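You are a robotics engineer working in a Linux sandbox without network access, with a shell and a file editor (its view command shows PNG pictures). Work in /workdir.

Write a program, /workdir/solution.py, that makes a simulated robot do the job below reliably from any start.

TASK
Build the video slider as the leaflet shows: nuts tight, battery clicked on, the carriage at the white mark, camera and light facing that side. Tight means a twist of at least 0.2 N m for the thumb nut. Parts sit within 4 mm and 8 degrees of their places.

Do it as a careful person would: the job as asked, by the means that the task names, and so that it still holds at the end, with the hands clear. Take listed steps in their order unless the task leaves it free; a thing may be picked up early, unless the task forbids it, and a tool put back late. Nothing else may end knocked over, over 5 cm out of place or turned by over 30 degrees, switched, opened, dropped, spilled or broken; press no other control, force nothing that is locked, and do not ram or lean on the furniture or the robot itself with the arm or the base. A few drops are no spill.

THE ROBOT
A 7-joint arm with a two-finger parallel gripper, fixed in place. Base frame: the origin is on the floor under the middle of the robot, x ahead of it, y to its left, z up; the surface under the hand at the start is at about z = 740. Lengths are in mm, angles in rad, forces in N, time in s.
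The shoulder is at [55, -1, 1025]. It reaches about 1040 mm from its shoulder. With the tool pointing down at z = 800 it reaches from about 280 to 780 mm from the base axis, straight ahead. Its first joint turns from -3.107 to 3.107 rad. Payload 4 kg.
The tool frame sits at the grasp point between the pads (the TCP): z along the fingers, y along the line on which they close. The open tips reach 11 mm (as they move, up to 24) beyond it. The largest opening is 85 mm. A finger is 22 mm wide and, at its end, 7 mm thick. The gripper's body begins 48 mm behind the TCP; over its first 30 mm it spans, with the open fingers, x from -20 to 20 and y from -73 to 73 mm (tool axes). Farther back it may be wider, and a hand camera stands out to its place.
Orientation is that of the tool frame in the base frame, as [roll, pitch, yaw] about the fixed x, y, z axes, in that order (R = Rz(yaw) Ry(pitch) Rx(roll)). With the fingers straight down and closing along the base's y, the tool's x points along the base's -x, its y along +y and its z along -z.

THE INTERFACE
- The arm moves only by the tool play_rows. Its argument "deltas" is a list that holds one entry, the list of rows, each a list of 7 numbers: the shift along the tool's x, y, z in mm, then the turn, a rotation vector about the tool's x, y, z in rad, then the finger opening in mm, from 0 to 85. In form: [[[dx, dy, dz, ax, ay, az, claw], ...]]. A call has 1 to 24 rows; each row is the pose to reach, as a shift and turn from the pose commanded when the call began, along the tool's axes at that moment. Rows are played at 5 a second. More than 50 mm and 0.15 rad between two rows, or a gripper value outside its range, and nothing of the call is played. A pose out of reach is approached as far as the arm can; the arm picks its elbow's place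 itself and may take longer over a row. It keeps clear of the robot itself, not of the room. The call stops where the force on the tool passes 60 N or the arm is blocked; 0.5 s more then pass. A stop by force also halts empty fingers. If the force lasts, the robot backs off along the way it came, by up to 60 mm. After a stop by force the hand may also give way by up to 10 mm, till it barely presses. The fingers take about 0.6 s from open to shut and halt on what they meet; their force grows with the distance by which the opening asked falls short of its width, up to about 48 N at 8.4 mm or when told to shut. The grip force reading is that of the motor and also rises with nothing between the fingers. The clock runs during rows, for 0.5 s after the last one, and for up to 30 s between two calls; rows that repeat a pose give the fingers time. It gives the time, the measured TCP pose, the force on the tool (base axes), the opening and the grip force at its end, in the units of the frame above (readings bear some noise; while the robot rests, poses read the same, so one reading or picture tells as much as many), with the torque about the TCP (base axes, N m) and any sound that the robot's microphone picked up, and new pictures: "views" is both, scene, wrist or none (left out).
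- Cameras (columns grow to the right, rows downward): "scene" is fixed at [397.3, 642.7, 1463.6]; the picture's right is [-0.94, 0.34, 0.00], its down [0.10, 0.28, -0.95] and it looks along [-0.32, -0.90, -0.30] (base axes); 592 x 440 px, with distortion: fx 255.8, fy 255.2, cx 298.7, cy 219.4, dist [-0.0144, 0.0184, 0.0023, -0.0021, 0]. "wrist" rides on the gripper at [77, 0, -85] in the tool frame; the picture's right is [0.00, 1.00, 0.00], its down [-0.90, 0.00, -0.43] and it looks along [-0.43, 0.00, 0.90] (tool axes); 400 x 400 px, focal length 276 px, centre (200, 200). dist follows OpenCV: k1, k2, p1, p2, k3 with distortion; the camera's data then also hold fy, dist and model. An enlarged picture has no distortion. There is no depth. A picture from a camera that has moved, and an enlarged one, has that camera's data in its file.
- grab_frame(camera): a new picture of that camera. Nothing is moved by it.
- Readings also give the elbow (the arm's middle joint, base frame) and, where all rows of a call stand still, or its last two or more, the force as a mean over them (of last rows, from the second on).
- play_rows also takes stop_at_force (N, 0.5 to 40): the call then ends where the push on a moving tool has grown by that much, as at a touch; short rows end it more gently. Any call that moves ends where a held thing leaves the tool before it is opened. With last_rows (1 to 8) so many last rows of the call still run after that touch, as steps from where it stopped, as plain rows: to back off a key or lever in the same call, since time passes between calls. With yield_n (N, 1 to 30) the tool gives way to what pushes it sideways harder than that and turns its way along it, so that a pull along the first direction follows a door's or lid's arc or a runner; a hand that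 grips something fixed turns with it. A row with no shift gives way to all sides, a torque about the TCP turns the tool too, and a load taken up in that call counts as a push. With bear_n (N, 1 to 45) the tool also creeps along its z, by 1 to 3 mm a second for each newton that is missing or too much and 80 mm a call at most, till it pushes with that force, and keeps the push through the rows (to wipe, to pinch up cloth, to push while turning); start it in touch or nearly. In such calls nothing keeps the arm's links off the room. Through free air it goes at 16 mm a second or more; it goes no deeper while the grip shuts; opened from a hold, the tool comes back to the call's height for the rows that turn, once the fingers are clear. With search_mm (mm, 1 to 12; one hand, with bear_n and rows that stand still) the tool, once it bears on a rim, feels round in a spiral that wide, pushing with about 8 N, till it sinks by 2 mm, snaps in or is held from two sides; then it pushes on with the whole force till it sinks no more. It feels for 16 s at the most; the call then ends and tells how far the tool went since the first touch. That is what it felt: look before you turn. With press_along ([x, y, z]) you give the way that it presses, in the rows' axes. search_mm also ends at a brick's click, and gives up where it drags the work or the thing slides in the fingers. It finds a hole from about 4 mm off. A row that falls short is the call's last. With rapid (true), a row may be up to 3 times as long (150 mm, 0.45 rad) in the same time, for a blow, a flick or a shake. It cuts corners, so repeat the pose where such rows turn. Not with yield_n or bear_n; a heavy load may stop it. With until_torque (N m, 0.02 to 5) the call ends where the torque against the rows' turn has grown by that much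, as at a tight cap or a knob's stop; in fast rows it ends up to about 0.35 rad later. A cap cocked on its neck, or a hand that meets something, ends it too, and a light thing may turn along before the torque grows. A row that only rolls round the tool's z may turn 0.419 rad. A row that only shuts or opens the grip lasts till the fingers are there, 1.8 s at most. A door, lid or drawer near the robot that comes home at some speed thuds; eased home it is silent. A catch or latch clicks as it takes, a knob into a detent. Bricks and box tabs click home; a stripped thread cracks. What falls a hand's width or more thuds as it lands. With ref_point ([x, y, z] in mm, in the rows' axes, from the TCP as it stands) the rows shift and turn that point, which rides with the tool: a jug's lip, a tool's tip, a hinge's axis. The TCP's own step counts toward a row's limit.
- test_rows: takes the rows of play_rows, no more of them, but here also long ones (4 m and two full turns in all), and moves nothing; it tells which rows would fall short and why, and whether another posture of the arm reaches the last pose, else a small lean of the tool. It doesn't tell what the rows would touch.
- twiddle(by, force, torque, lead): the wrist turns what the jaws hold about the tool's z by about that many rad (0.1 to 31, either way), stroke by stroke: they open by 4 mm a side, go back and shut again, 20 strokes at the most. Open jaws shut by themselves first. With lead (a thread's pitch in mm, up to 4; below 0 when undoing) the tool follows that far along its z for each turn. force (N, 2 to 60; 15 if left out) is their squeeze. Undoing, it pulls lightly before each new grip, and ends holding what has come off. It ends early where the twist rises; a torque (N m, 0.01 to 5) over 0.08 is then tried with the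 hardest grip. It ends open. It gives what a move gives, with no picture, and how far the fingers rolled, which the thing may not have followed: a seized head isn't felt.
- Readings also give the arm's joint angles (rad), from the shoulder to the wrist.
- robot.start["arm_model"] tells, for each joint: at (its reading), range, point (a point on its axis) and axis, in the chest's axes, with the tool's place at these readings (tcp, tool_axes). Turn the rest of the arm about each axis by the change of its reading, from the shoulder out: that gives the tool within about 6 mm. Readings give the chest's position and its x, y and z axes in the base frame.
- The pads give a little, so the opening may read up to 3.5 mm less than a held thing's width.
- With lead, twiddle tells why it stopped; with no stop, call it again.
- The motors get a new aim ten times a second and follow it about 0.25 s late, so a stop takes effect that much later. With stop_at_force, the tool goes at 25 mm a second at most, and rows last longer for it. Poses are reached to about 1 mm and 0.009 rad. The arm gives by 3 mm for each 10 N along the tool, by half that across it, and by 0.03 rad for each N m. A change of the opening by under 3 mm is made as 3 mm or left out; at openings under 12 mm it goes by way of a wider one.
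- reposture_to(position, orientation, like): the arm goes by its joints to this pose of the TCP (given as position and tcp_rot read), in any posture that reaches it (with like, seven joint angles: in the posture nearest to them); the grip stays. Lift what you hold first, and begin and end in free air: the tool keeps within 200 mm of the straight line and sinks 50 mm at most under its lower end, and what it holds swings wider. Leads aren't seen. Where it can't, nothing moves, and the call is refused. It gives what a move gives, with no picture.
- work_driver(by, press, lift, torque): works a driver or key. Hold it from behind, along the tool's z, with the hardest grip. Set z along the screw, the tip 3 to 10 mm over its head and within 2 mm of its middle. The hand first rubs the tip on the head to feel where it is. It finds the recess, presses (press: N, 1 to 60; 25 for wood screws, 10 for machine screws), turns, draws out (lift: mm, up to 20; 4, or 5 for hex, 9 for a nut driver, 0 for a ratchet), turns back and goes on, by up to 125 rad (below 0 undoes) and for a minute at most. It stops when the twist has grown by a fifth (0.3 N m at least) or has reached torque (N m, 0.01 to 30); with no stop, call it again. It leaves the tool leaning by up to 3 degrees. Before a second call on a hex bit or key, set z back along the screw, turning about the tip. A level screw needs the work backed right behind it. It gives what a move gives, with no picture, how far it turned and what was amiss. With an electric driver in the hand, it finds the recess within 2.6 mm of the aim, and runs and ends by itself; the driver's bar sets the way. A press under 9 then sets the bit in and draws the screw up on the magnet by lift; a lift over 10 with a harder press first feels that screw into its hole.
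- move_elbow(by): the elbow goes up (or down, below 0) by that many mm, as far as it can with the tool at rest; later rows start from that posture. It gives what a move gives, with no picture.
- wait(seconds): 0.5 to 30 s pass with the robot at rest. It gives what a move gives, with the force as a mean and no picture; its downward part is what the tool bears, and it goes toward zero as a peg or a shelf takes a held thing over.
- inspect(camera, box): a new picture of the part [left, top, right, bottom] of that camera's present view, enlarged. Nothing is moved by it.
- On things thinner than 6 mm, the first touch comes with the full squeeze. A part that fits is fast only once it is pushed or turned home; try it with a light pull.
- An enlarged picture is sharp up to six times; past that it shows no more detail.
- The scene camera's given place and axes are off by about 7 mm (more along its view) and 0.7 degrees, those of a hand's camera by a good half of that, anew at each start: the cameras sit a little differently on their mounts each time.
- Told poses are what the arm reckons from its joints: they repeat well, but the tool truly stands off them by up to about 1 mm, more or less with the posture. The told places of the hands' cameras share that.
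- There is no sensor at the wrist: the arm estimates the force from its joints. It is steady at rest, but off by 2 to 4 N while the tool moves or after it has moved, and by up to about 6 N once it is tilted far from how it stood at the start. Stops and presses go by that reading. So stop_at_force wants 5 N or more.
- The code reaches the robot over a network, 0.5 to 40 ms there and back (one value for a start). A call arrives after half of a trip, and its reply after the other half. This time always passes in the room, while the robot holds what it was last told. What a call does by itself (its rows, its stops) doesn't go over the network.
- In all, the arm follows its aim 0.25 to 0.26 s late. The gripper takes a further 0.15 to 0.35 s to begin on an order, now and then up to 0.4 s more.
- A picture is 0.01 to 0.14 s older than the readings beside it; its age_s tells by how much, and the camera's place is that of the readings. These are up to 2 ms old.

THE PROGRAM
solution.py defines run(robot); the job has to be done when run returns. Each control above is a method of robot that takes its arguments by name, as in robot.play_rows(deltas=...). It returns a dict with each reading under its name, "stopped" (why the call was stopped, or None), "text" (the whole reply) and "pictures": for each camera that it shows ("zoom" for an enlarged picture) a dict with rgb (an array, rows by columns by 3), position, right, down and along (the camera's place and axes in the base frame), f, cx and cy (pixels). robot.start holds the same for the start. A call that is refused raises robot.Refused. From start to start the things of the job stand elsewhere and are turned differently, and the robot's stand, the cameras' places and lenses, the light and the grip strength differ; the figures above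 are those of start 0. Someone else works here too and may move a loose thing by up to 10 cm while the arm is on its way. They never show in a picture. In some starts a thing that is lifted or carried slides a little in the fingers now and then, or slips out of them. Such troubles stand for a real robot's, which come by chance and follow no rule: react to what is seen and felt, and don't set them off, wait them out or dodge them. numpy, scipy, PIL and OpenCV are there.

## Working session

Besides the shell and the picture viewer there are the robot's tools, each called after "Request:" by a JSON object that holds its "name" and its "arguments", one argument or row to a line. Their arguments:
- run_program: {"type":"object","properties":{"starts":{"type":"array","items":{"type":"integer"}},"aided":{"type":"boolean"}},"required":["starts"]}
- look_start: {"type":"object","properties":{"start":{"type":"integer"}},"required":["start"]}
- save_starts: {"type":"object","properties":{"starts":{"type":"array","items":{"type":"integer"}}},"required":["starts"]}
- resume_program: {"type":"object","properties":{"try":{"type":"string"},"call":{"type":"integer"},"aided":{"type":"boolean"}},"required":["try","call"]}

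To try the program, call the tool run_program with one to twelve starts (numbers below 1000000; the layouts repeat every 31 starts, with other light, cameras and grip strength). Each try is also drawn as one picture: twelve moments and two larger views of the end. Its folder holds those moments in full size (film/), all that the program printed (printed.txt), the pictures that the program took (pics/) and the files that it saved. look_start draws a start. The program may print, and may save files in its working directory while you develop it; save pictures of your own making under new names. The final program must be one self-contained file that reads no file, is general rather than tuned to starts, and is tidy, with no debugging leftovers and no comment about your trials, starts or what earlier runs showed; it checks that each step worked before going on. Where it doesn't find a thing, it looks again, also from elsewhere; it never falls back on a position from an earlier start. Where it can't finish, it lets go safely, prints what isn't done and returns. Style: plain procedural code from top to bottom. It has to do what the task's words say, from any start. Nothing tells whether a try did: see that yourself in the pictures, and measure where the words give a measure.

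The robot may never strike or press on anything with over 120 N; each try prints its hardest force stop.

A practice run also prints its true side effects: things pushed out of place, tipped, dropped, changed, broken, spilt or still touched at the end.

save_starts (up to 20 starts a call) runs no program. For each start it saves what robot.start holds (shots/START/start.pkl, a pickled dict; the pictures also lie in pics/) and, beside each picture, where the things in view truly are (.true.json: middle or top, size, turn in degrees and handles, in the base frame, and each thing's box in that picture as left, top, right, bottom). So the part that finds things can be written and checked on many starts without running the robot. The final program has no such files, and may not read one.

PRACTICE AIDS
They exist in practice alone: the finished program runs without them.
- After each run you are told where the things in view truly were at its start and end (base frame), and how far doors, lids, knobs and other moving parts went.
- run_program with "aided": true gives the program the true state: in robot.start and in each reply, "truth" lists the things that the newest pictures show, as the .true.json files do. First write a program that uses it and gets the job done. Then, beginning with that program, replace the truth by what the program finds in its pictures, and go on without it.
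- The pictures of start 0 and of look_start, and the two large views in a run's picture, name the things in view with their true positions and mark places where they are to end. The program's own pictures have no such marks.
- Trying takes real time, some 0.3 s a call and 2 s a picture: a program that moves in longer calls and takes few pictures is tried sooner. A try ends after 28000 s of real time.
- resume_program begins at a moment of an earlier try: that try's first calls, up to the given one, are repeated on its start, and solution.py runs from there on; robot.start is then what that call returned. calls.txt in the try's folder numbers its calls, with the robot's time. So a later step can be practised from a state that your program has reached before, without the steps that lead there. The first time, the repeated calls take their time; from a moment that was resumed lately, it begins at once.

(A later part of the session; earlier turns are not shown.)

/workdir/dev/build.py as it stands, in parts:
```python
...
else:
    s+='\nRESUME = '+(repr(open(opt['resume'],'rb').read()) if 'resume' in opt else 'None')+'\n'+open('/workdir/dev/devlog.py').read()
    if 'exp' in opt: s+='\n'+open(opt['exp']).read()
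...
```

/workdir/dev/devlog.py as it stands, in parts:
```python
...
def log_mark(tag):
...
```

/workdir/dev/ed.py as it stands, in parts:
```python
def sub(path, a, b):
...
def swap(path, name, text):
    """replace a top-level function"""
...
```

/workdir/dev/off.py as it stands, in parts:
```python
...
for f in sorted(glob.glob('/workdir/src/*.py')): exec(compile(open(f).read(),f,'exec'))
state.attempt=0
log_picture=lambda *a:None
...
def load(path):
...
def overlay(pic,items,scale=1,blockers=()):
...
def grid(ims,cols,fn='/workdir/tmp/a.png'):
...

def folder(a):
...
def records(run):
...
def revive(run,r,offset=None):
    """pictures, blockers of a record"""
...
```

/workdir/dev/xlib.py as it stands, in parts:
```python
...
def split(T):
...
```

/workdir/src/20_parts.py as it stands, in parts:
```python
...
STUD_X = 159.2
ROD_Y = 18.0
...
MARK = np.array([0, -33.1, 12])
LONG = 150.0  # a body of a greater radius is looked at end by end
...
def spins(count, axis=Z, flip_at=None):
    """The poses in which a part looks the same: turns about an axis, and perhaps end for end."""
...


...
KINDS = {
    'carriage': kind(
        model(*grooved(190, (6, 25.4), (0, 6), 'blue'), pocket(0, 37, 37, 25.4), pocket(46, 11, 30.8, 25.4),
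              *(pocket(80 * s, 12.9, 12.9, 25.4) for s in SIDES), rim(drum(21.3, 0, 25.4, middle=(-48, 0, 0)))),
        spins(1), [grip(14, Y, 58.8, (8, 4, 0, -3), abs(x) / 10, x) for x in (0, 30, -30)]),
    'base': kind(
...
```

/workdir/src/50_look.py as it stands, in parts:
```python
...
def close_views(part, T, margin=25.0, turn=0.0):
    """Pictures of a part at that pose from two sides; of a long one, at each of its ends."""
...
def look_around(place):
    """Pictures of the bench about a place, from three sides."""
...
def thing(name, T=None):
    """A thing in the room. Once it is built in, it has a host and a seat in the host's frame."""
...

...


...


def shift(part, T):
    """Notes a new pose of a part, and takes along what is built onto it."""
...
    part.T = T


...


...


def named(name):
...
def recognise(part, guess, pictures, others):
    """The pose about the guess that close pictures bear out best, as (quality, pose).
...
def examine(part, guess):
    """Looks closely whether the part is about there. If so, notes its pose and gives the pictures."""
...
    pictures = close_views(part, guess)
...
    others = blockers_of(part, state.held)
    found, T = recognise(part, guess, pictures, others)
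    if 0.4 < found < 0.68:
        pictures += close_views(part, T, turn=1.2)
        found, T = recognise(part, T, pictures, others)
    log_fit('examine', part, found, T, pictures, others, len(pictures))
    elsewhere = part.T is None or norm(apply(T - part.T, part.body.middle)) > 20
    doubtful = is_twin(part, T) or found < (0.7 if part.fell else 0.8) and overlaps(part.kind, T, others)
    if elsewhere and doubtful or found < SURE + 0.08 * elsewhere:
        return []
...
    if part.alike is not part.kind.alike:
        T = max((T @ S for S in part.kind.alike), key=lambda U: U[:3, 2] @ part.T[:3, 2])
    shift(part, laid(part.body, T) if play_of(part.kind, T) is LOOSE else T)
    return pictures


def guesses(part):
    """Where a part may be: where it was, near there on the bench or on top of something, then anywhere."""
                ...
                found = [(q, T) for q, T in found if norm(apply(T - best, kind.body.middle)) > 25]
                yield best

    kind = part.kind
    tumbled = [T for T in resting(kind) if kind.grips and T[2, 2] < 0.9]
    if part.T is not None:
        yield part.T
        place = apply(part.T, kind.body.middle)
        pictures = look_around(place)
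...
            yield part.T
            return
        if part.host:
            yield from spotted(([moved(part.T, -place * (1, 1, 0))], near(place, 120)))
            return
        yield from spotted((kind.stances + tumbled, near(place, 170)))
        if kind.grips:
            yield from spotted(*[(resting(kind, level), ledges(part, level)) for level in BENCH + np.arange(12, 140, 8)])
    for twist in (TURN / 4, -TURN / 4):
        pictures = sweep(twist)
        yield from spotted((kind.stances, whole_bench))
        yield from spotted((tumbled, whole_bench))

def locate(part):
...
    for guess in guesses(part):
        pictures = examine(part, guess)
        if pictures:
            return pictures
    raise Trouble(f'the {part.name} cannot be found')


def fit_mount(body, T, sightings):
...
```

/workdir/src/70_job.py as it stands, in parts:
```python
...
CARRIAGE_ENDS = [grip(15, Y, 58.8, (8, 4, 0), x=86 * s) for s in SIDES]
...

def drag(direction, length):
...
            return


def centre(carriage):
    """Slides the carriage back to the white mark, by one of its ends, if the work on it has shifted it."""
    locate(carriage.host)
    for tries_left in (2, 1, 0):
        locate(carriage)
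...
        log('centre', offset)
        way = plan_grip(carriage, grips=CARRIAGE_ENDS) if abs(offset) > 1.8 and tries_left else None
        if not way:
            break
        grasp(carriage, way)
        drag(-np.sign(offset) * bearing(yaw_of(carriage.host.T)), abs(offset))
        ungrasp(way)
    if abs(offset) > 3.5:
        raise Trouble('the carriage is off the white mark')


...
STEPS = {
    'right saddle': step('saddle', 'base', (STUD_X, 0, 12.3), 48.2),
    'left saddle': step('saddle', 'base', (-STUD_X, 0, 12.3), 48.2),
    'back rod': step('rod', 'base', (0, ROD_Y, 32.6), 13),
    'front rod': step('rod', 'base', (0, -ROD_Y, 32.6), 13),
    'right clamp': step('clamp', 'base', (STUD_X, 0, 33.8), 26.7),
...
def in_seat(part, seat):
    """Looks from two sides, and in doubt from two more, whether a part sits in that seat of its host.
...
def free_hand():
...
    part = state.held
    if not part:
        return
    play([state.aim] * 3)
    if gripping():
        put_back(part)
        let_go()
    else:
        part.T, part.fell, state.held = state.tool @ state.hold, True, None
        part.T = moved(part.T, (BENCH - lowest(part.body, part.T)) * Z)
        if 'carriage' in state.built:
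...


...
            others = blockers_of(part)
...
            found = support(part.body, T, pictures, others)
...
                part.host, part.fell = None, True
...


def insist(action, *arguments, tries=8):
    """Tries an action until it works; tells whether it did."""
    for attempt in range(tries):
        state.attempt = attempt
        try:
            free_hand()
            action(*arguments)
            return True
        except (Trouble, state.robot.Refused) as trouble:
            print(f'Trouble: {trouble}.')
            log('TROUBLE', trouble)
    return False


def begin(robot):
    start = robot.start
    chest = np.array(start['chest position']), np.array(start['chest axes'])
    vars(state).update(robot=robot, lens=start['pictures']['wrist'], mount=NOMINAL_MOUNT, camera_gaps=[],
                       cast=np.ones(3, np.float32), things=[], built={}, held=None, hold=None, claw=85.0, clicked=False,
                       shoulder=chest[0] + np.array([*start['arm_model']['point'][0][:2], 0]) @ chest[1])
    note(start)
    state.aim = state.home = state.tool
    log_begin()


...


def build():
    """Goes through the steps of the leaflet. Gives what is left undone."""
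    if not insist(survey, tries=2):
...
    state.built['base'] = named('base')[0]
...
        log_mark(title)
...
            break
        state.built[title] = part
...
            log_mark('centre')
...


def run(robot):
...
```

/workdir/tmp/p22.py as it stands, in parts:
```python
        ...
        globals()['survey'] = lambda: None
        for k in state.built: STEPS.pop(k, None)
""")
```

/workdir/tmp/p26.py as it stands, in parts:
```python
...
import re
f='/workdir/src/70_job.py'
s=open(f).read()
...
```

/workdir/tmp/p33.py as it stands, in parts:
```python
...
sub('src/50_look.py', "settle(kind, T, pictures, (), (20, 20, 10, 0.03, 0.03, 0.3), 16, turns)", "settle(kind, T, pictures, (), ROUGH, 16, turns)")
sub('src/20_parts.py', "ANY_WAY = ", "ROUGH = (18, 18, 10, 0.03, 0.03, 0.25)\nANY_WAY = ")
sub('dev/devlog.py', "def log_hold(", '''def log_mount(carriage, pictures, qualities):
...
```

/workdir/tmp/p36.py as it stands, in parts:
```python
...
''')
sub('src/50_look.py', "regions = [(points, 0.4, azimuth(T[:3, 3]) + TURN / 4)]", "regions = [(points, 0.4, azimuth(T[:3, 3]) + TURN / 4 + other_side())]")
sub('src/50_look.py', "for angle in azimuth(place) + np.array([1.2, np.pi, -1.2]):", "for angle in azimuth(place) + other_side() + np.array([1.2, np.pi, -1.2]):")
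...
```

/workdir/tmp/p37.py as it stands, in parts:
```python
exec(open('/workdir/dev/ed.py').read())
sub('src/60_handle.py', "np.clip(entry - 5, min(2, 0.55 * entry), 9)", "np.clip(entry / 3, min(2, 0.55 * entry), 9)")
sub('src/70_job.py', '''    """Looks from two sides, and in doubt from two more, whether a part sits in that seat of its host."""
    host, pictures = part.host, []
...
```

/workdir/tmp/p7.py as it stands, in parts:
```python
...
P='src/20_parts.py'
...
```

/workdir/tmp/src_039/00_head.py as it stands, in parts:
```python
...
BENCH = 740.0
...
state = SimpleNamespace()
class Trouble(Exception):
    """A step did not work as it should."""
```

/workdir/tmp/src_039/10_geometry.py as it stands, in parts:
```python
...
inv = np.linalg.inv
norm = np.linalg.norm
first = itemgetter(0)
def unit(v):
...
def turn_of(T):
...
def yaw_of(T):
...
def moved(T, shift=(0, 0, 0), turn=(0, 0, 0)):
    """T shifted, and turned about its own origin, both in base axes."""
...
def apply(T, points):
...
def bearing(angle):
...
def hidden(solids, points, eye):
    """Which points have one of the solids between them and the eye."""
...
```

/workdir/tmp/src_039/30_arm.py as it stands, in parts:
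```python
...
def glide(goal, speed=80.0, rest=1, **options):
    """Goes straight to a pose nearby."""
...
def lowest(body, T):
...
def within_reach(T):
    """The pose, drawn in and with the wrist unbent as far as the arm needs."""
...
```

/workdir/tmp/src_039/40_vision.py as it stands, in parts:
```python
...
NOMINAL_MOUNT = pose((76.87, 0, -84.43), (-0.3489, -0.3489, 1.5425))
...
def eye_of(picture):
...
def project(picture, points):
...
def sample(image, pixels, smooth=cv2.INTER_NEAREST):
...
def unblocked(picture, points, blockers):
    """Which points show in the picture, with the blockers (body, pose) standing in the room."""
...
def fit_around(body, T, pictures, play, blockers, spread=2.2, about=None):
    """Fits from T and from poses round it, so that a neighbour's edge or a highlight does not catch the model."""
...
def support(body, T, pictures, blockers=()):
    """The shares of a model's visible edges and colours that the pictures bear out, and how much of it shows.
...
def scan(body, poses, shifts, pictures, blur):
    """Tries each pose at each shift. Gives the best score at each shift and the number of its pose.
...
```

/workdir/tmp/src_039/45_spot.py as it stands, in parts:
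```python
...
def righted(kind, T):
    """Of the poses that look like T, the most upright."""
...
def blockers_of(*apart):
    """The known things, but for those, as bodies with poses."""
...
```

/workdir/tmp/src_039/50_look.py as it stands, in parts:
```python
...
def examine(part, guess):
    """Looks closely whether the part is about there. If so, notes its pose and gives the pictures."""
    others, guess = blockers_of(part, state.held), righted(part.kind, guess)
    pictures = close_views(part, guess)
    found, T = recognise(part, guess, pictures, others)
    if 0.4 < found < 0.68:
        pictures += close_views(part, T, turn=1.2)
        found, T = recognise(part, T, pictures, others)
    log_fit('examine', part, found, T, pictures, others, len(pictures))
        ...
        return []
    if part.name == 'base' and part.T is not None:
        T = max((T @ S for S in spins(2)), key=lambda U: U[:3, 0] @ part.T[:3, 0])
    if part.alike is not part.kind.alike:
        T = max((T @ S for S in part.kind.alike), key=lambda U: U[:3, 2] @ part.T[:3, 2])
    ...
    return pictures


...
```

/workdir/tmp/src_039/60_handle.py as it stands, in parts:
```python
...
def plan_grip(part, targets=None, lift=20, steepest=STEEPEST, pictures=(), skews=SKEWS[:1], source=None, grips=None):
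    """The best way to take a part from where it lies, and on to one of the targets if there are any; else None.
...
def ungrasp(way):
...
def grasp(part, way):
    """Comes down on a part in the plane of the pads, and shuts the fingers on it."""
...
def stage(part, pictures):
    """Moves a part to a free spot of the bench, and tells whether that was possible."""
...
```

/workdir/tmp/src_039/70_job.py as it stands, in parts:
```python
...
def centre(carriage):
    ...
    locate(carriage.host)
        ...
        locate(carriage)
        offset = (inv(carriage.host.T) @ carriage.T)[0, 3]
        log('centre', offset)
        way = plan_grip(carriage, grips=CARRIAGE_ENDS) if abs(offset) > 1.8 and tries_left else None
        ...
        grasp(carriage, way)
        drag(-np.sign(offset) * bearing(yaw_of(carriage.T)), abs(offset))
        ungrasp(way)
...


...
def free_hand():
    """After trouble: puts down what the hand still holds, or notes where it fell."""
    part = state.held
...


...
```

```bash
cd /workdir && cat > tmp/p38.py <<'EOF'
exec(open('/workdir/dev/ed.py').read())
L='src/50_look.py'; J='src/70_job.py'
swap(L,'shift','''
def riders(part):
    """All that is built onto a part."""
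    return [t for other in state.things if other.host is part for t in (other, *riders(other))]


def on_carriage(part):
    return bool(part.host) and part.host.name != 'base'


def shift(part, T):
    """Notes a new pose of a part, and takes along what is built onto it."""
    for other in riders(part):
        other.T = T @ inv(part.T) @ other.T
    part.T = T


def off_mark(carriage):
    return (inv(carriage.host.T) @ carriage.T)[0, 3]


def follow(carriage, pictures):
    """Notes where along the rods the pictures show the carriage with all that is on it."""
    shifts = np.outer(np.arange(-RUNWAY, RUNWAY + 1) - off_mark(carriage), carriage.host.T[:3, 0])
    scores = sum(scan(t.body, [t.T], shifts, pictures, 1.5)[0] for t in [carriage] + riders(carriage))
    log('follow', shifts[scores.argmax()], scores.max(), np.median(scores))
    shift(carriage, moved(carriage.T, shifts[scores.argmax()]))
''')
sub(L,'''    others, guess = blockers_of(part, state.held), righted(part.kind, guess)
    pictures = close_views(part, guess)
''','''    guess = righted(part.kind, guess)
    pictures = close_views(part, guess)
    if part.name == 'carriage' and part.host:
        follow(part, pictures)
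        guess = part.T
    others = blockers_of(part, state.held)
''')
sub(L,'''    if part.name == 'base' and part.T is not None:
        T = max((T @ S for S in spins(2)), key=lambda U: U[:3, 0] @ part.T[:3, 0])
''','''    if part.host or part.name == 'base' and part.T is not None:
        T = min((T @ S for S in (part.alike if part.host else spins(2))), key=lambda U: norm(turn_of(inv(part.T) @ U)))
''')
swap(L,'locate','''
def locate(part):
    """Finds a part, and gives close pictures of it. If it rides on the carriage, that is found first."""
    if on_carriage(part):
        locate(state.built['carriage'])
    for guess in guesses(part):
        pictures = examine(part, guess)
        if pictures:
            return pictures
    raise Trouble(f'the {part.name} cannot be found')
''')
sub(L,'''        pictures = look_around(place)
        if part.host:
''','''        pictures = look_around(place)
        if part.name == 'carriage' and part.host:
            follow(part, pictures)
            yield part.T
            return
        if part.host:
''')
sub('src/20_parts.py','''ROD_Y = 18.0
''','''ROD_Y = 18.0
RUNWAY = 55  # how far the carriage can slide from the mark
''')
swap(J,'drag','''
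def drag(direction, length):
    """Moves what the fingers grip in ever smaller steps, until the readings show that it has gone that far."""
    start, rest = state.tool, length
    for _ in range(20):
        stopped = glide(moved(state.aim, max(rest / 3, 1) * direction), 12, 2, stop_at_force=20)['stopped']
        rest = length - (state.tool - start)[:3, 3] @ direction
        log('drag', rest)
        if stopped or rest < 0.7:
            return
''')
sub(J,'''        offset = (inv(carriage.host.T) @ carriage.T)[0, 3]
''','''        offset = off_mark(carriage)
''')
sub(J,'bearing(yaw_of(carriage.T)), abs(offset))','bearing(yaw_of(carriage.host.T)), abs(offset))')
sub(J,'''    """After trouble: puts down what the hand still holds, or notes where it fell."""''',
      '''    """After trouble: puts down what the hand still holds, or notes where it fell and whether it moved the carriage."""''')
sub(J,'''        part.T = moved(part.T, (BENCH - lowest(part.body, part.T)) * Z)
''','''        part.T = moved(part.T, (BENCH - lowest(part.body, part.T)) * Z)
        if 'carriage' in state.built:
            locate(state.built['carriage'])
''')
sub(J,'''def insist(action''','''def take_stock():
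    """After a fall: strikes off the list of what is built all that has been knocked off the carriage."""
    pictures = locate(state.built['carriage'])
    for title, part in reversed(list(state.built.items())):
        if on_carriage(part) and not riders(part):
            others = blockers_of(part)
            T = fit_around(part.body, part.T, pictures, (1, 1, 1, 0.01, 0.01, 0.02), others)
            found = support(part.body, T, pictures, others)
            log('stock', title, found.shown, found.edges, found.colours)
            if found.shown > 0.3 and min(found.edges, found.colours) < 0.3 and not in_seat(part, part.seat):
                part.host, part.fell = None, True
                del state.built[title]


def insist(action''')
swap(J,'build','''
def steps_left():
    return [title for title in STEPS if title not in state.built]


def build():
    """Goes through the steps of the leaflet. Gives what is left undone."""
    if not insist(survey, tries=2):
        return steps_left()
    state.built['base'] = named('base')[0]
    for _ in range(len(STEPS) + 6):
        title = steps_left()[0]
        log_mark(title)
        part = min((t for t in named(STEPS[title].name) if t.host is None), key=lambda t: t.T is None)
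        if not insist(build_in, part, STEPS[title]):
            break
        state.built[title] = part
        if part.fell and on_carriage(part):
            insist(take_stock, tries=2)
        if not steps_left():
            log_mark('centre')
            return [] if insist(centre, state.built['carriage'], tries=4) else ['carriage at the white mark']
    return steps_left()
''')
sub('dev/devlog.py','''        for k in state.built: STEPS.pop(k, None)
''','')
EOF
python3 tmp/p38.py && python3 dev/build.py final && python3 dev/lint.py
cat > tmp/t13.py <<'EOF'
exec(open('/workdir/dev/off.py').read())
from multiprocessing import Pool
log=lambda *a:None
def one(run):
    try: recs=records(run)
    except FileNotFoundError: return
    r=[r for r in recs.values() if r['tag']=='examine' and r['name']=='carriage'][-1:]
    snaps=sorted(glob.glob(run+'/state_*.pkl'),key=lambda f:int(f.split('_')[-1][:-4]))
    snap=pickle.load(open(snaps[-1],'rb'))
    if 'windscreen' not in snap['built']: return
    r=r[0]; pics,_=revive(run,r)
    state.held=None
    state.things=[thing(n,T) for n,T,_,_ in snap['things']]
    for t,(_,_,h,seat) in zip(state.things,snap['things']): t.host,t.seat=None if h is None else state.things[h],seat
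    c=named('carriage')[0]; T0=c.T
    shifts=np.outer(np.arange(-55,56),c.host.T[:3,0])
    sc=sum(scan(t.body,[t.T],shifts,pics,1.5)[0] for t in [c]+riders(c))
    k=sc.argmax(); second=sc[abs(np.arange(111)-k)>6].max()
    shift(c,moved(c.T,37.4*c.T[:3,0])); follow(c,pics[:2]); q,T=recognise(c,c.T,pics,blockers_of(c)); shift(c,T)
    out=[]
    for p in riders(c):
        o=blockers_of(p); U=fit_around(p.body,p.T,pics,(1,1,1,.01,.01,.02),o); f=support(p.body,U,pics,o)
        if min(f.edges,f.colours)<.4 or f.shown<.3: out.append(f'{p.name[:5]} s{f.shown:.1f} e{f.edges:.2f} c{f.colours:.2f}')
    # bare carriage
    r2=[r for r in recs.values() if r['tag']=='seated' and r['name']=='carriage'][-1]; p2,_=revive(run,r2)
    s2=scan(c.body,[r2['T']],shifts,p2,1.5)[0]; k2=s2.argmax()
    return f"{run[14:]} full {k-55} {sc.max():.2f}/{second:.2f} q {q:.2f} ({r['q']:.2f}) d {(inv(r['T'])@T)[:3,3].round(1)} bare {k2-55} {s2.max():.2f}/{s2[abs(np.arange(111)-k2)>6].max():.2f} {out}"
with Pool(4) as P:
    for l in P.imap(one,sorted(glob.glob('/workdir/runs/03[248]_*'))):
        if l: print(l)
EOF
OMP_NUM_THREADS=1 python3 tmp/t13.py
```

```text
2222 lines
032_start134 full 0 2.27/0.52 q 0.78 (0.78) d [-0. -0. -0.] bare 0 0.56/0.25 ['riser s0.1 e0.82 c0.68', 'post s0.2 e0.77 c1.00']
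032_start200 full 0 2.55/0.99 q 0.72 (0.70) d [ 1.  -0.  -0.2] bare 0 0.54/0.24 ['riser s0.0 e0.87 c0.00', 'level s0.1 e0.64 c0.00', 'post s0.3 e0.86 c1.00', 'post s0.1 e0.53 c0.88']
032_start226 full 0 2.56/1.03 q 0.78 (0.78) d [ 0.  -0.   0.1] bare 0 0.53/0.22 ['riser s0.2 e0.95 c0.00', 'drive s0.3 e0.94 c0.00', 'level s0.2 e0.77 c0.33', 'post s0.2 e0.90 c1.00', 'post s0.1 e0.85 c1.00', 'filte s0.6 e0.73 c0.28']
032_start233 full 0 2.90/1.32 q 0.74 (0.76) d [ 0. -0. -0.] bare 0 0.51/0.22 ['riser s0.2 e0.95 c0.00', 'drive s0.5 e0.90 c0.00', 'level s0.1 e0.85 c0.00', 'post s0.2 e0.86 c1.00', 'post s0.1 e0.97 c1.00']
032_start74 full 0 2.11/0.54 q 0.76 (0.76) d [-0.4  0.1  0.6] bare 0 0.53/0.24 ['riser s0.0 e0.79 c0.82', 'post s0.3 e0.79 c0.89', 'post s0.1 e0.88 c1.00']
032_start94 full 0 2.53/1.22 q 0.78 (0.79) d [0. 0. 0.] bare 0 0.58/0.25 ['riser s0.0 e1.00 c0.00', 'drive s0.5 e1.00 c0.00', 'level s0.1 e1.00 c0.00', 'post s0.2 e0.95 c1.00', 'post s0.1 e0.90 c1.00']
032_start99 full -1 2.25/0.96 q 0.78 (0.76) d [-0.  0. -0.] bare 0 0.52/0.26 ['riser s0.1 e1.00 c0.00', 'drive s0.3 e0.86 c0.95', 'level s0.2 e0.93 c1.00', 'post s0.2 e0.98 c1.00', 'micro s0.2 e0.82 c1.00', 'post s0.1 e0.97 c1.00']
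034_start104 full -1 2.92/1.45 q 0.77 (0.77) d [1.1 0.  0.3] bare 0 0.54/0.22 ['riser s0.0 e0.81 c0.00', 'drive s0.4 e0.89 c0.00', 'level s0.0 e0.00 c0.00', 'post s0.1 e0.67 c1.00']
034_start124 full 0 2.78/1.36 q 0.77 (0.79) d [-0.1 -0.  -0.6] bare 0 0.56/0.24 ['riser s0.1 e0.89 c0.00', 'drive s0.3 e0.76 c0.33', 'level s0.1 e0.26 c0.00', 'post s0.3 e0.73 c0.84', 'post s0.1 e1.00 c1.00', 'filte s0.6 e0.74 c0.38']
034_start136 full 0 2.28/0.58 q 0.74 (0.75) d [-0.   0.  -0.1] bare 0 0.54/0.24 ['riser s0.0 e0.69 c0.82', 'post s0.3 e0.82 c0.96', 'post s0.1 e0.81 c1.00']
034_start162 full 0 2.98/1.49 q 0.76 (0.76) d [-0.1 -0.  -0.4] bare 0 0.54/0.24 ['riser s0.0 e1.00 c0.00', 'drive s0.3 e1.00 c0.00', 'level s0.0 e0.50 c0.00', 'post s0.3 e0.82 c0.84', 'post s0.1 e1.00 c1.00']
034_start172 full 0 2.60/1.28 q 0.80 (0.79) d [-0.1  0.1 -0.3] bare 0 0.54/0.23 ['riser s0.0 e1.00 c0.00', 'drive s0.4 e0.82 c0.00', 'level s0.1 e1.00 c0.00', 'post s0.3 e0.75 c1.00', 'post s0.1 e1.00 c1.00']
034_start188 full 0 2.06/0.29 q 0.78 (0.78) d [ 0. -0. -0.] bare 0 0.51/0.23 ['riser s0.1 e0.82 c0.84', 'post s0.2 e0.67 c1.00']
034_start221 full -2 2.72/1.43 q 0.75 (0.75) d [ 0.1  0.1 -0. ] bare 0 0.51/0.20 ['riser s0.0 e0.00 c0.00', 'drive s0.3 e0.76 c0.00', 'level s0.0 e0.00 c0.00', 'post s0.1 e1.00 c1.00']
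034_start225 full -3 2.80/1.46 q 0.75 (0.75) d [-0.  -0.1  0.1] bare 0 0.51/0.20 ['riser s0.2 e0.95 c0.00', 'drive s0.3 e0.75 c0.12', 'level s0.0 e0.00 c0.00', 'post s0.2 e0.82 c0.84', 'post s0.1 e0.61 c1.00']
034_start233 full 0 2.70/1.12 q 0.75 (0.75) d [-0.  0. -0.] bare 0 0.51/0.21 ['riser s0.1 e1.00 c0.00', 'drive s0.3 e0.90 c0.00', 'level s0.1 e1.00 c0.00', 'post s0.3 e0.84 c1.00', 'post s0.1 e0.78 c1.00']
034_start97 full 0 2.97/1.40 q 0.76 (0.75) d [ 0.1 -0.   0.3] bare 0 0.51/0.21 ['riser s0.0 e0.00 c0.00', 'drive s0.3 e1.00 c0.00', 'level s0.1 e1.00 c0.00', 'post s0.3 e0.57 c1.00', 'micro s0.3 e0.82 c1.00', 'post s0.1 e0.75 c1.00']
038_start23 full 0 2.87/1.48 q 0.75 (0.76) d [-0.  -0.  -0.2] bare 0 0.51/0.23 ['riser s0.0 e1.00 c0.00', 'level s0.1 e1.00 c0.00', 'post s0.3 e0.69 c0.84', 'post s0.1 e0.90 c1.00']
038_start27 full -1 2.55/1.34 q 0.78 (0.71) d [-0.3 -0.5  0.5] bare 0 0.55/0.24 ['riser s0.2 e1.00 c0.00', 'drive s0.2 e0.52 c0.00', 'level s0.2 e0.64 c0.50', 'post s0.2 e0.76 c1.00', 'post s0.1 e0.66 c1.00', 'filte s0.5 e0.79 c0.14']
038_start51 full 0 2.26/0.74 q 0.78 (0.78) d [ 0.  0. -0.] bare 0 0.56/0.25 ['riser s0.0 e0.78 c0.00', 'level s0.1 e1.00 c0.00', 'post s0.3 e0.89 c1.00', 'post s0.1 e0.67 c1.00']
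038_start52 full 0 2.99/1.40 q 0.78 (0.77) d [0.  0.  0.1] bare 0 0.57/0.25 ['riser s0.0 e0.00 c0.00', 'drive s0.3 e1.00 c0.00', 'level s0.1 e1.00 c0.00', 'post s0.3 e0.73 c1.00', 'micro s0.3 e0.82 c0.86', 'post s0.1 e0.80 c0.83']
038_start53 full 0 2.54/1.14 q 0.75 (0.74) d [0.  0.  0.2] bare 0 0.53/0.22 ['riser s0.0 e1.00 c0.00', 'level s0.1 e1.00 c0.00', 'post s0.2 e0.78 c1.00', 'post s0.1 e0.62 c1.00', 'filte s0.5 e0.77 c0.28']
038_start54 full -1 2.95/1.41 q 0.78 (0.77) d [1.2 0.1 0.5] bare 0 0.53/0.23 ['riser s0.1 e0.82 c0.00', 'drive s0.4 e0.80 c0.00', 'level s0.0 e0.00 c0.00', 'post s0.0 e0.50 c1.00', 'filte s0.5 e0.75 c0.00']
038_start55 full 0 2.85/1.36 q 0.79 (0.79) d [-0.  0. -0.] bare 0 0.53/0.23 ['riser s0.1 e1.00 c0.00', 'drive s0.3 e0.87 c0.17', 'level s0.1 e1.00 c0.00', 'post s0.3 e0.65 c0.89', 'post s0.1 e1.00 c1.00', 'filte s0.5 e0.84 c0.28']
038_start56 full 0 2.28/0.78 q 0.76 (0.77) d [ 0.  0. -0.] bare 0 0.55/0.24 ['riser s0.2 e0.99 c0.00', 'level s0.1 e0.72 c0.00', 'post s0.2 e0.89 c1.00', 'post s0.1 e0.68 c1.00']
038_start57 full -1 2.75/1.32 q 0.79 (0.78) d [0.3 0.1 1.3] bare 0 0.50/0.19 ['riser s0.0 e1.00 c0.00', 'drive s0.3 e1.00 c0.00', 'level s0.1 e1.00 c0.00', 'post s0.3 e0.88 c1.00', 'post s0.1 e1.00 c1.00']
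038_start58 full 1 2.69/1.30 q 0.75 (0.71) d [0.  0.2 0.3] bare 0 0.52/0.23 ['riser s0.1 e1.00 c0.00', 'level s0.2 e0.77 c0.50', 'post s0.2 e0.77 c1.00', 'post s0.1 e0.73 c0.83', 'filte s0.5 e0.80 c0.00']
038_start59 full -2 2.60/1.11 q 0.77 (0.79) d [-0.9 -0.  -0.3] bare 0 0.53/0.23 ['riser s0.1 e1.00 c0.00', 'drive s0.3 e0.76 c0.00', 'level s0.1 e0.86 c0.00', 'post s0.3 e0.82 c1.00', 'post s0.0 e0.96 c1.00', 'filte s0.6 e0.82 c0.35']
038_start60 full 1 2.70/1.20 q 0.77 (0.78) d [ 0.9 -0.  -0.2] bare 0 0.55/0.24 ['riser s0.1 e0.89 c0.00', 'drive s0.3 e0.94 c0.00', 'level s0.0 e0.00 c0.00', 'post s0.3 e0.80 c1.00', 'post s0.1 e0.75 c1.00', 'filte s0.6 e0.79 c0.28']
```

```bash
cd /workdir && cat > tmp/p39.py <<'EOF'
exec(open('/workdir/dev/ed.py').read())
sub('src/70_job.py','if found.shown > 0.3 and min(found.edges, found.colours) < 0.3 and','if found.shown > 0.2 and found.edges < 0.5 and')
EOF
python3 tmp/p39.py; grep -n "found.shown > 0.2" src/70_job.py
cat > dev/e9.py <<'EOF'
def shove(by):
    c = state.built['carriage']; keep = [(t, t.T) for t in state.things]
    way = plan_grip(c, grips=CARRIAGE_ENDS); grasp(c, way)
    drag(np.sign(by) * bearing(yaw_of(c.host.T)), abs(by)); ungrasp(way)
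    glide(within_reach(moved(state.aim, 60 * Z)))
    for t, T in keep: t.T = T


def experiment(robot):
    begin(robot)
    if UNSEAT:
        p = state.built[UNSEAT]; host, T = p.host, p.T
        p.host = None; stage(p, []); p.host, p.T = host, T
        named(STEPS[steps_left()[0]].name)[0].fell = True
    shove(SHOVE)
    log('----- shoved')
    undone = build()
    log_mark('end')
    insist(travel, state.home)
    print('undone', undone)
EOF
grep "=====" runs/038_start55/log.txt | tail -10;  grep "=====" runs/038_start27/log.txt | tail -10; grep "=====" runs/038_start56/log.txt | tail -10
```

```text
236:            if found.shown > 0.2 and found.edges < 0.5 and not in_seat(part, part.seat):
#517 1432s ===== left post real 1982 cpu 151
#542 1479s ===== right post real 2033 cpu 155
#569 1533s ===== camera real 2090 cpu 160
#595 1591s ===== light real 2149 cpu 166
#621 1640s ===== microphone real 2204 cpu 171
#647 1688s ===== battery real 2246 cpu 173
#684 1760s ===== filter real 2328 cpu 178
#713 1815s ===== windscreen real 2408 cpu 182
#740 1870s ===== centre real 2461 cpu 184
#753 1906s ===== end real 2486 cpu 189
#631 1723s ===== left post real 2227 cpu 225
#657 1778s ===== right post real 2274 cpu 228
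#684 1835s ===== camera real 2326 cpu 232
#709 1878s ===== light real 2368 cpu 235
#733 1920s ===== microphone real 2412 cpu 238
#758 1970s ===== battery real 2456 cpu 241
#799 2046s ===== filter real 2546 cpu 245
#827 2095s ===== windscreen real 2618 cpu 248
#853 2145s ===== centre real 2672 cpu 251
#867 2180s ===== end real 2695 cpu 255
#527 1456s ===== left post real 1916 cpu 132
#552 1504s ===== right post real 1965 cpu 135
#578 1554s ===== camera real 2012 cpu 138
#603 1597s ===== light real 2058 cpu 142
#629 1646s ===== microphone real 2112 cpu 146
#662 1699s ===== battery real 2168 cpu 149
#700 1774s ===== filter real 2246 cpu 152
#729 1828s ===== windscreen real 2322 cpu 156
#755 1878s ===== centre real 2379 cpu 159
#770 1920s ===== end real 2412 cpu 164
```

```bash
cd /workdir && (cat dev/e9.py; echo "UNSEAT='level'; SHOVE=-49") > tmp/e9a.py && python3 dev/build.py resume=runs/038_start27/state_684.pkl exp=tmp/e9a.py
```

```text
2431 lines
```

Request:
{"name": "resume_program", "arguments": {
  "try": "038_start27",
  "call": 684
}}

```text
start 27: the program ran to its end; ended at 1835 s after 1 calls; force stops 0; side effects: none; picture: runs/040_start27/film.png
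truly, at the start (base frame, mm): slider base middle [544.0, -368.0, 770.0], turned -135.0 degrees; rod saddle middle [694.0, -106.0, 750.0], turned 62.0 degrees; slider rod middle [381.0, -192.0, 759.0], turned -131.0 degrees; rod clamp middle [891.0, -297.0, 748.0], turned 84.0 degrees; rod saddle middle [589.0, -93.0, 750.0], turned 148.0 degrees; slider rod middle [530.0, -480.0, 747.0], turned 47.0 degrees; rod clamp middle [637.0, 4.0, 748.0], turned 56.0 degrees; carriage middle [480.0, -286.0, 753.0], turned -132.0 degrees; bubble level middle [711.0, -321.0, 748.0], turned 31.0 degrees; camera riser middle [652.0, -157.0, 756.0], turned 115.0 degrees; mini camera middle [365.0, -395.0, 764.0], turned 111.0 degrees; accessory post middle [257.0, -401.0, 780.0], turned -124.0 degrees; accessory post middle [221.0, -455.0, 780.0], turned -124.0 degrees; memory drive middle [350.0, -553.0, 766.0], turned -84.0 degrees; microphone middle [159.0, -570.0, 770.0], turned -24.0 degrees; windscreen middle [104.0, -471.0, 761.0], turned 179.0 degrees
truly, at the end (base frame, mm): slider base middle [544.0, -367.0, 770.0], turned -135.0 degrees; rod saddle middle [431.0, -480.0, 762.0], turned -135.0 degrees; slider rod middle [557.0, -381.0, 772.0], turned -135.0 degrees; rod clamp middle [657.0, -254.0, 780.0], turned 44.0 degrees; rod saddle middle [657.0, -254.0, 762.0], turned 45.0 degrees; slider rod middle [532.0, -355.0, 772.0], turned 45.0 degrees; rod clamp middle [432.0, -480.0, 780.0], turned -137.0 degrees; carriage middle [545.0, -367.0, 787.0], turned -135.0 degrees; bubble level middle [579.0, -333.0, 803.0], turned -36.0 degrees; camera riser middle [545.0, -367.0, 808.0], turned -135.0 degrees; mini camera middle [365.0, -395.0, 764.0], turned 111.0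 degrees; accessory post middle [601.0, -310.0, 819.0], turned 135.0 degrees; accessory post middle [489.0, -424.0, 819.0], turned 45.0 degrees; memory drive middle [513.0, -400.0, 810.0], turned -135.0 degrees; microphone middle [159.0, -570.0, 770.0], turned -24.0 degrees; windscreen middle [104.0, -471.0, 761.0], turned 179.0 degrees
CRASH her_side() + np.array([1.2, np.pi, -1.2]):
                                  ~~~~~~~~~~^^
  File "solution.py", line 1129, in other_side
    return 0.9 * np.sin(2.2 * state.attempt)
                              ^^^^^^^^^^^^^
AttributeError: 'types.SimpleNamespace' object has no attribute 'attempt'
```

```bash
cd /workdir && cat > tmp/p40.py <<'EOF'
exec(open('/workdir/dev/ed.py').read())
s=open('/workdir/src/70_job.py').read()
if 'attempt=0' not in s:
    sub('src/70_job.py',"mount=NOMINAL_MOUNT, camera_gaps=[],","mount=NOMINAL_MOUNT, camera_gaps=[], attempt=0,")
EOF
python3 tmp/p40.py && grep -n "attempt=0" src/70_job.py && python3 dev/build.py resume=runs/038_start27/state_684.pkl exp=tmp/e9a.py
```

```text
258:    vars(state).update(robot=robot, lens=start['pictures']['wrist'], mount=NOMINAL_MOUNT, camera_gaps=[], attempt=0,
2431 lines
```

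Request:
{"name": "resume_program", "arguments": {
  "try": "038_start27",
  "call": 684
}}

```text
start 27: the program ran to its end; ended at 2545 s after 334 calls; force stops 0; side effects: none; picture: runs/041_start27/film.png
truly, at the start (base frame, mm): slider base middle [544.0, -368.0, 770.0], turned -135.0 degrees; rod saddle middle [694.0, -106.0, 750.0], turned 62.0 degrees; slider rod middle [381.0, -192.0, 759.0], turned -131.0 degrees; rod clamp middle [891.0, -297.0, 748.0], turned 84.0 degrees; rod saddle middle [589.0, -93.0, 750.0], turned 148.0 degrees; slider rod middle [530.0, -480.0, 747.0], turned 47.0 degrees; rod clamp middle [637.0, 4.0, 748.0], turned 56.0 degrees; carriage middle [480.0, -286.0, 753.0], turned -132.0 degrees; bubble level middle [711.0, -321.0, 748.0], turned 31.0 degrees; camera riser middle [652.0, -157.0, 756.0], turned 115.0 degrees; mini camera middle [365.0, -395.0, 764.0], turned 111.0 degrees; accessory post middle [257.0, -401.0, 780.0], turned -124.0 degrees; accessory post middle [221.0, -455.0, 780.0], turned -124.0 degrees; memory drive middle [350.0, -553.0, 766.0], turned -84.0 degrees; microphone middle [159.0, -570.0, 770.0], turned -24.0 degrees; windscreen middle [104.0, -471.0, 761.0], turned 179.0 degrees
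truly, at the end (base frame, mm): slider base middle [544.0, -367.0, 770.0], turned -135.0 degrees; rod saddle middle [432.0, -480.0, 762.0], turned -135.0 degrees; slider rod middle [557.0, -381.0, 772.0], turned -135.0 degrees; rod clamp middle [657.0, -255.0, 780.0], turned 44.0 degrees; rod saddle middle [657.0, -254.0, 762.0], turned 45.0 degrees; slider rod middle [532.0, -355.0, 772.0], turned 45.0 degrees; rod clamp middle [432.0, -480.0, 780.0], turned -137.0 degrees; carriage middle [580.0, -332.0, 787.0], turned -135.0 degrees; bubble level middle [585.0, -131.0, 748.0], turned 85.0 degrees; camera riser middle [581.0, -333.0, 808.0], turned -135.0 degrees; mini camera middle [576.0, -328.0, 840.0], turned -134.0 degrees; accessory post middle [637.0, -276.0, 819.0], turned 135.0 degrees; accessory post middle [524.0, -389.0, 819.0], turned 45.0 degrees; memory drive middle [548.0, -365.0, 810.0], turned -135.0 degrees; microphone middle [637.0, -276.0, 868.0], turned 46.0 degrees; windscreen middle [638.0, -276.0, 889.0], turned 67.0 degrees
Trouble: a move was stopped (stopped in row 5: the held thing left the tool; the commanded pose is now the measured one).
Trouble: the carriage is no longer where it was.
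Trouble: the carriage is no longer where it was.
Trouble: the carriage is no longer where it was.
Trouble: the carriage is no longer where it was.
undone ['carriage at the white mark']
```

```bash
cd /workdir && grep -v "above\|landed\|pushed\|press\|hold firm\|forced" runs/041_start27/log.txt | cut -c1-170
```

```text
#697 1847s spot [584.57 -130.33 740] 80.00
#697 1847s spot [576.57 -162.33 740] 68.79
#697 1847s spot [512.57 -242.33 740] 64.79
#697 1847s spot [468.57 -290.33 740] 63.15
#697 1847s spot [492.57 -266.33 740] 62.38
#697 1847s spot [536.57 -218.33 740] 63.15
#700 1854s fit1 refit level q 1.00 [579.3 -333.1 794.8] 0.77 [0.02 0.05 -0.01] 
#702 1857s grip level opening 19.60 width 20
#715 1884s fit4 refit carriage q 0.88 [544.3 -367.1 773.9] 0.53 [0.65 -0.67 0.31] 
#717 1888s grip carriage opening 59.20 width 58.80
#718 1892s drag 33.66
#719 1894s drag 22.27
#720 1896s drag 14.71
#721 1898s drag 10.53
#722 1899s drag 6.36
#723 1901s drag 4.66
#724 1902s drag 2.33
#725 1903s drag 1.98
#726 1904s drag 1.27
#727 1905s drag -0.36
#730 1910s ----- shoved
#730 1910s ===== camera real 123 cpu 6
#734 1918s sides 15.20 0.87 [-0 0 1] | 15.20 0.87 [-0 0 1] | 9.80 0.69 [0 -0 -1] | 5.90 0.52 [-0 1 0.1] | 5.50 0.49 [-0 1 -0] |
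#734 1918s fit5 examine camera q 0.87 [358.8 -396.8 740] 2 
#734 1918s plan camera skew [0 0 0] width 58 open 73 tcp [0 0 45.14] tilt 0.00 0.00 roll -1.86 -0.14 stretch 502 626
#739 1940s fit6 refit camera q 0.80 [359 -397.1 740.1] 1.00 [-0.41 -0.1 0.02] 
#741 1944s grip camera opening 58.00 width 58
#745 1953s SHORT [1.05 -0.93 -9.43] [-0.01 0 0] 634.19 0.00 1.23 -0.13 [-0.49 0.84 0.34 1.07 -0.26 1.27 0.02]
#746 1954s SHORT [1.55 -1.14 -9.03] [-0.01 0.01 -0] 634.19 0.00 1.23 -0.13 [-0.5 0.84 0.34 1.07 -0.26 1.26 0.02]
#748 1956s fit8 hold SLID camera 0.37 [-0.6 -0 -1.4] [-1 -24 25] true 
#748 1956s fit9 host riser q 0.37 [543 -367.5 791.4] 0.20 [-2.39 -0.26 0.01] 
#749 1960s SHORT [-5.1 11.25 18.21] [0.01 -0.02 0.01] 578.45 0.43 1.18 0.33 [-0.91 0.6 0.16 1.38 -0.54 1.19 0.43]
#753 1965s follow [34.94 34.94 -0.04] 1.78 -0.00
#753 1965s fit10 examine carriage q 0.85 [579.7 -331.6 773.4] 2 
#757 1973s fit11 examine riser q 0.83 [580.3 -331 790.2] 2 
#759 1977s fit13 host riser q 0.94 [580.4 -330.9 790.2] 0.17 [0.05 0.12 0.01] 
#774 1999s fit15 seated camera q 0.91 [580.3 -332.2 816.1] [0.18 0.76 1.47] [9 -26 18] 
#778 2006s follow [0.63 0.63 -0] 1.94 -0.00
#778 2006s fit16 examine carriage q 0.75 [580.1 -331.6 774] 2 
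#778 2006s stock camera 2.00 0.83 0.80
#778 2006s stock right post 1.09 0.89 1.00
#778 2006s stock left post 1.28 0.77 0.98
#778 2006s stock drive 0.85 0.86 0.76
#778 2006s stock level 0.79 0.65 0.00
#778 2006s ===== light real 235 cpu 23
#782 2017s fit17 examine light q 0.94 [265.1 -595.2 740] 2 
#782 2017s plan light skew [0 0 0] width 46 open 61 tcp [0 0 35.36] tilt 0.00 0.00 roll -0.07 -0.09 stretch 632 625
#785 2023s fit18 refit light q 0.94 [265.2 -594.8 739.9] 1.00 [-0.15 -0.3 -0.02] 
#787 2027s grip light opening 46.00 width 46
#791 2034s fit21 host post q 0.99 [523.9 -388.3 783.8] 0.52 [-0.29 0.31 0] 
#802 2051s fit22 seated light q 0.95 [524 -388.6 837.6] [0.06 -0.04 -0.3] [2 -1 1] 
#802 2051s ===== microphone real 282 cpu 26
#806 2061s fit23 examine microphone q 0.87 [159 -570.3 739.8] 2 
#806 2061s plan microphone skew [0 0 0] width 16 open 31 tcp [0 0 53.95] tilt 0.00 0.00 roll -0.59 -0.33 stretch 584 662
#809 2069s fit24 refit microphone q 0.84 [159.7 -570.3 739.8] 1.00 [0.57 0.23 -0.01] 
#811 2073s grip microphone opening 16.00 width 16
#816 2084s fit27 host post q 0.97 [636.3 -274.8 784] 0.51 [0.15 -0.04 -0] 
#827 2101s fit28 seated microphone q 0.87 [636.4 -275.1 837.3] [2.04 1.23 -0.95] [-1 -1 2] 
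#827 2101s ===== battery real 333 cpu 29
#833 2116s fit29 examine battery q 0.97 [351.1 -486 740] 2 
#833 2116s plan battery skew [0 0 0] width 26 open 41 tcp [-0 0 27.52] tilt 0.00 0.03 roll 1.55 1.41 stretch 569 634
#837 2126s fit30 refit battery q 0.91 [350.9 -485.9 740.1] 1.00 [0.14 -0.17 0.07] 
#839 2130s grip battery opening 26.00 width 26
#841 2131s STOP stopped in row 5: the held thing left the tool; th (350.70 -486.80 791.70)
#841 2131s TROUBLE a move was stopped (stopped in row 5: the held thing left the tool; the commanded pose is now the measured one)
#848 2147s follow [-0.25 -0.25 0] 1.43 -0.46
#848 2147s fit32 examine carriage q 0.84 [579.8 -331.5 774.1] 2 
#852 2156s sides 10.20 0.98 [0 0 1] | 10.20 0.98 [-0 -0 1] | 5.30 0.65 [0 1 -0] | 1.60 0.32 [1 -0 -0.1] |
#852 2156s fit33 examine battery q 0.98 [350.1 -481.7 740.3] 2 
#852 2156s plan battery skew [0 0 0] width 26 open 41 tcp [-0 0 27.52] tilt 0.00 0.04 roll -1.76 1.41 stretch 565 631
#856 2169s fit34 refit battery q 1.00 [350.4 -481.9 740.3] 1.00 [0.24 -0.27 0.06] 
#858 2173s grip battery opening 26.00 width 26
#864 2187s fit37 host camera q 0.86 [581.6 -331.8 815.5] 0.59 [1.99 -0.72 0.01] 
#874 2204s fit38 seated battery q 0.94 [579.8 -332.9 860] [0.42 0.49 0.08] [-33 -6 8] 
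#887 2226s SOUND {'heard': 'snap'}
#892 2236s follow [0.53 0.53 -0] 1.99 0.04
#892 2236s fit39 examine carriage q 0.75 [580.4 -332.4 773.8] 2 
#892 2236s stock battery 1.83 0.97 0.97
#892 2236s stock microphone 1.19 0.83 0.96
#892 2236s stock light 1.67 0.86 0.99
#892 2236s stock drive 0.63 0.84 0.89
#892 2236s stock level 0.63 0.53 0.00
#892 2236s ===== filter real 456 cpu 38
#896 2248s fit40 examine filter q 0.97 [171.2 -421.2 743.8] 2 
#896 2248s plan filter skew [0 0 0] width 3.20 open 18.20 tcp [-0 0 66.87] tilt 0.04 0.01 roll -0.91 1.48 stretch 459 624
#899 2254s fit41 refit filter q 0.98 [171.8 -420.7 743.8] 0.63 [0.75 -0.16 -0.02] 
#901 2258s grip filter opening 2.80 width 3.20
#906 2269s fit44 host light q 0.89 [523.8 -389 837.1] 0.89 [-0.15 1 -0.01] 
#921 2291s fit45 seated filter q 0.98 [513.5 -377.6 841] [-0.03 0.16 -0.25] [-9 -2 -1] 
#921 2291s ===== windscreen real 522 cpu 42
#925 2302s fit46 examine windscreen q 0.98 [104.3 -470.6 739.8] 2 
#925 2302s plan windscreen skew [0 0 0] width 32 open 47 tcp [-0 0 33.06] tilt 0.00 0.01 roll -1.27 2.05 stretch 476 668
#929 2314s fit47 refit windscreen q 0.98 [104.7 -470.8 739.7] 1.00 [0.31 -0.32 -0.09] 
#931 2318s grip windscreen opening 31.60 width 32
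#937 2333s fit50 host microphone q 0.80 [637.2 -275.5 838.6] 0.75 [0.18 1.03 -0] 
#948 2353s fit51 seated windscreen q 0.97 [637.6 -276.1 868.1] [-0.09 0.31 -0.09] [7 6 -1] 
#948 2353s ===== centre real 576 cpu 44
#958 2379s fit52 examine base q 0.91 [544.5 -367.1 739.4] 4 
#962 2388s follow [-0.02 -0.02 -0] 2.29 0.17
#962 2388s fit53 examine carriage q 0.72 [580.1 -332.5 773.8] 2 
#962 2388s centre -49.63
#965 2400s fit54 refit carriage q 0.79 [581 -331.6 773.8] 0.14 [-1.29 -0 -0.03] 
#965 2400s TROUBLE the carriage is no longer where it was
#974 2423s fit55 examine base q 0.87 [544.4 -367.2 739.5] 4 
#978 2434s follow [1.68 1.68 -0] 2.10 -0.49
#978 2434s fit56 examine carriage q 0.82 [580.9 -332.3 774.3] 2 
#978 2434s centre -50.52
#982 2446s fit57 refit carriage q 0.70 [580.6 -333.6 774.4] 0.22 [1.17 0.76 0] 
#982 2446s TROUBLE the carriage is no longer where it was
#991 2469s fit58 examine base q 0.86 [544.5 -367.1 739.4] 4 
#995 2477s follow [-0.37 -0.37 -0] 2.81 0.48
#995 2477s fit59 examine carriage q 0.85 [580.6 -332 773.2] 2 
#995 2477s centre -50.35
#999 2489s fit60 refit carriage q 0.77 [580.4 -332.3 773.2] 0.19 [0.29 0.03 -0.01] 
#999 2489s TROUBLE the carriage is no longer where it was
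#1008 2513s fit61 examine base q 0.86 [544.4 -367.2 739.4] 4 
#1012 2522s follow [0.46 0.46 0] 2.14 -0.60
#1012 2522s fit62 examine carriage q 0.77 [580.7 -332.2 774] 2 
#1012 2522s centre -50.48
#1015 2531s fit63 refit carriage q 0.70 [580.6 -333.8 774] 0.22 [1.15 1.09 -0.01] 
#1015 2531s TROUBLE the carriage is no longer where it was
#1015 2531s ===== end real 691 cpu 73
```

```bash
cd /workdir && cat > tmp/t14.py <<'EOF'
exec(open('/workdir/dev/off.py').read())
ims=[]
run=folder('41'); R=records(run)
for n in (54,57,53,16):
    r=R[n]; pics,o=revive(run,r); b=KINDS[r['name']].body
    print(n,vars(support(b,r['T'],pics,o)))
    ims+=[overlay(p,[(b,r['T'])],1,o) for p in pics]
run=folder('38:57'); r=[r for r in records(run).values() if r['tag']=='examine' and r['name']=='carriage'][-1]
pics,o=revive(run,r); ims+=[overlay(p,[],1,o) for p in pics]
for k,(b,T) in enumerate(o):
    if b is KINDS['drive'].body:
        oo=o[:k]+o[k+1:]+[(KINDS['carriage'].body,r['T'])]
        for p in pics:
            eye=apply(inv(T),eye_of(p)); f=(unit(eye-b.skin[:,:3])*b.skin[:,3:]).sum(1); i=np.flatnonzero(f>.2); s=apply(T,b.skin[i,:3])
            u=unblocked(p,s,oo); print(len(i),u.sum(),(~hidden(b.solids,b.skin[i,:3],eye)).sum(), sample(p.smooth,project(p,s[u]))[:5])
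grid(ims,4)
EOF
OMP_NUM_THREADS=1 python3 tmp/t14.py
```

```text
54 {'edges': np.float64(0.7923943889946975), 'matched': np.float64(33.316565918420665), 'colours': np.float64(0.0), 'shown': np.float64(0.13908376970367511)}
57 {'edges': np.float64(0.7026339279046813), 'matched': np.float64(52.742032766418184), 'colours': np.float64(0.0), 'shown': np.float64(0.218549581230165)}
53 {'edges': np.float64(0.7849163404006196), 'matched': np.float64(225.28350128184945), 'colours': np.float64(0.9453486309285195), 'shown': np.float64(0.7903120933624989)}
16 {'edges': np.float64(0.8079061853464301), 'matched': np.float64(340.6865053740777), 'colours': np.float64(0.9999999897860223), 'shown': np.float64(1.13317485439966)}
78 6 78 [[169.59 137.9  210.97]
 [143.41 112.97 181.49]
 [167.3  134.16 206.89]
 [148.13 112.76 188.71]
 [158.38 126.11 197.09]]
78 0 78 []
```

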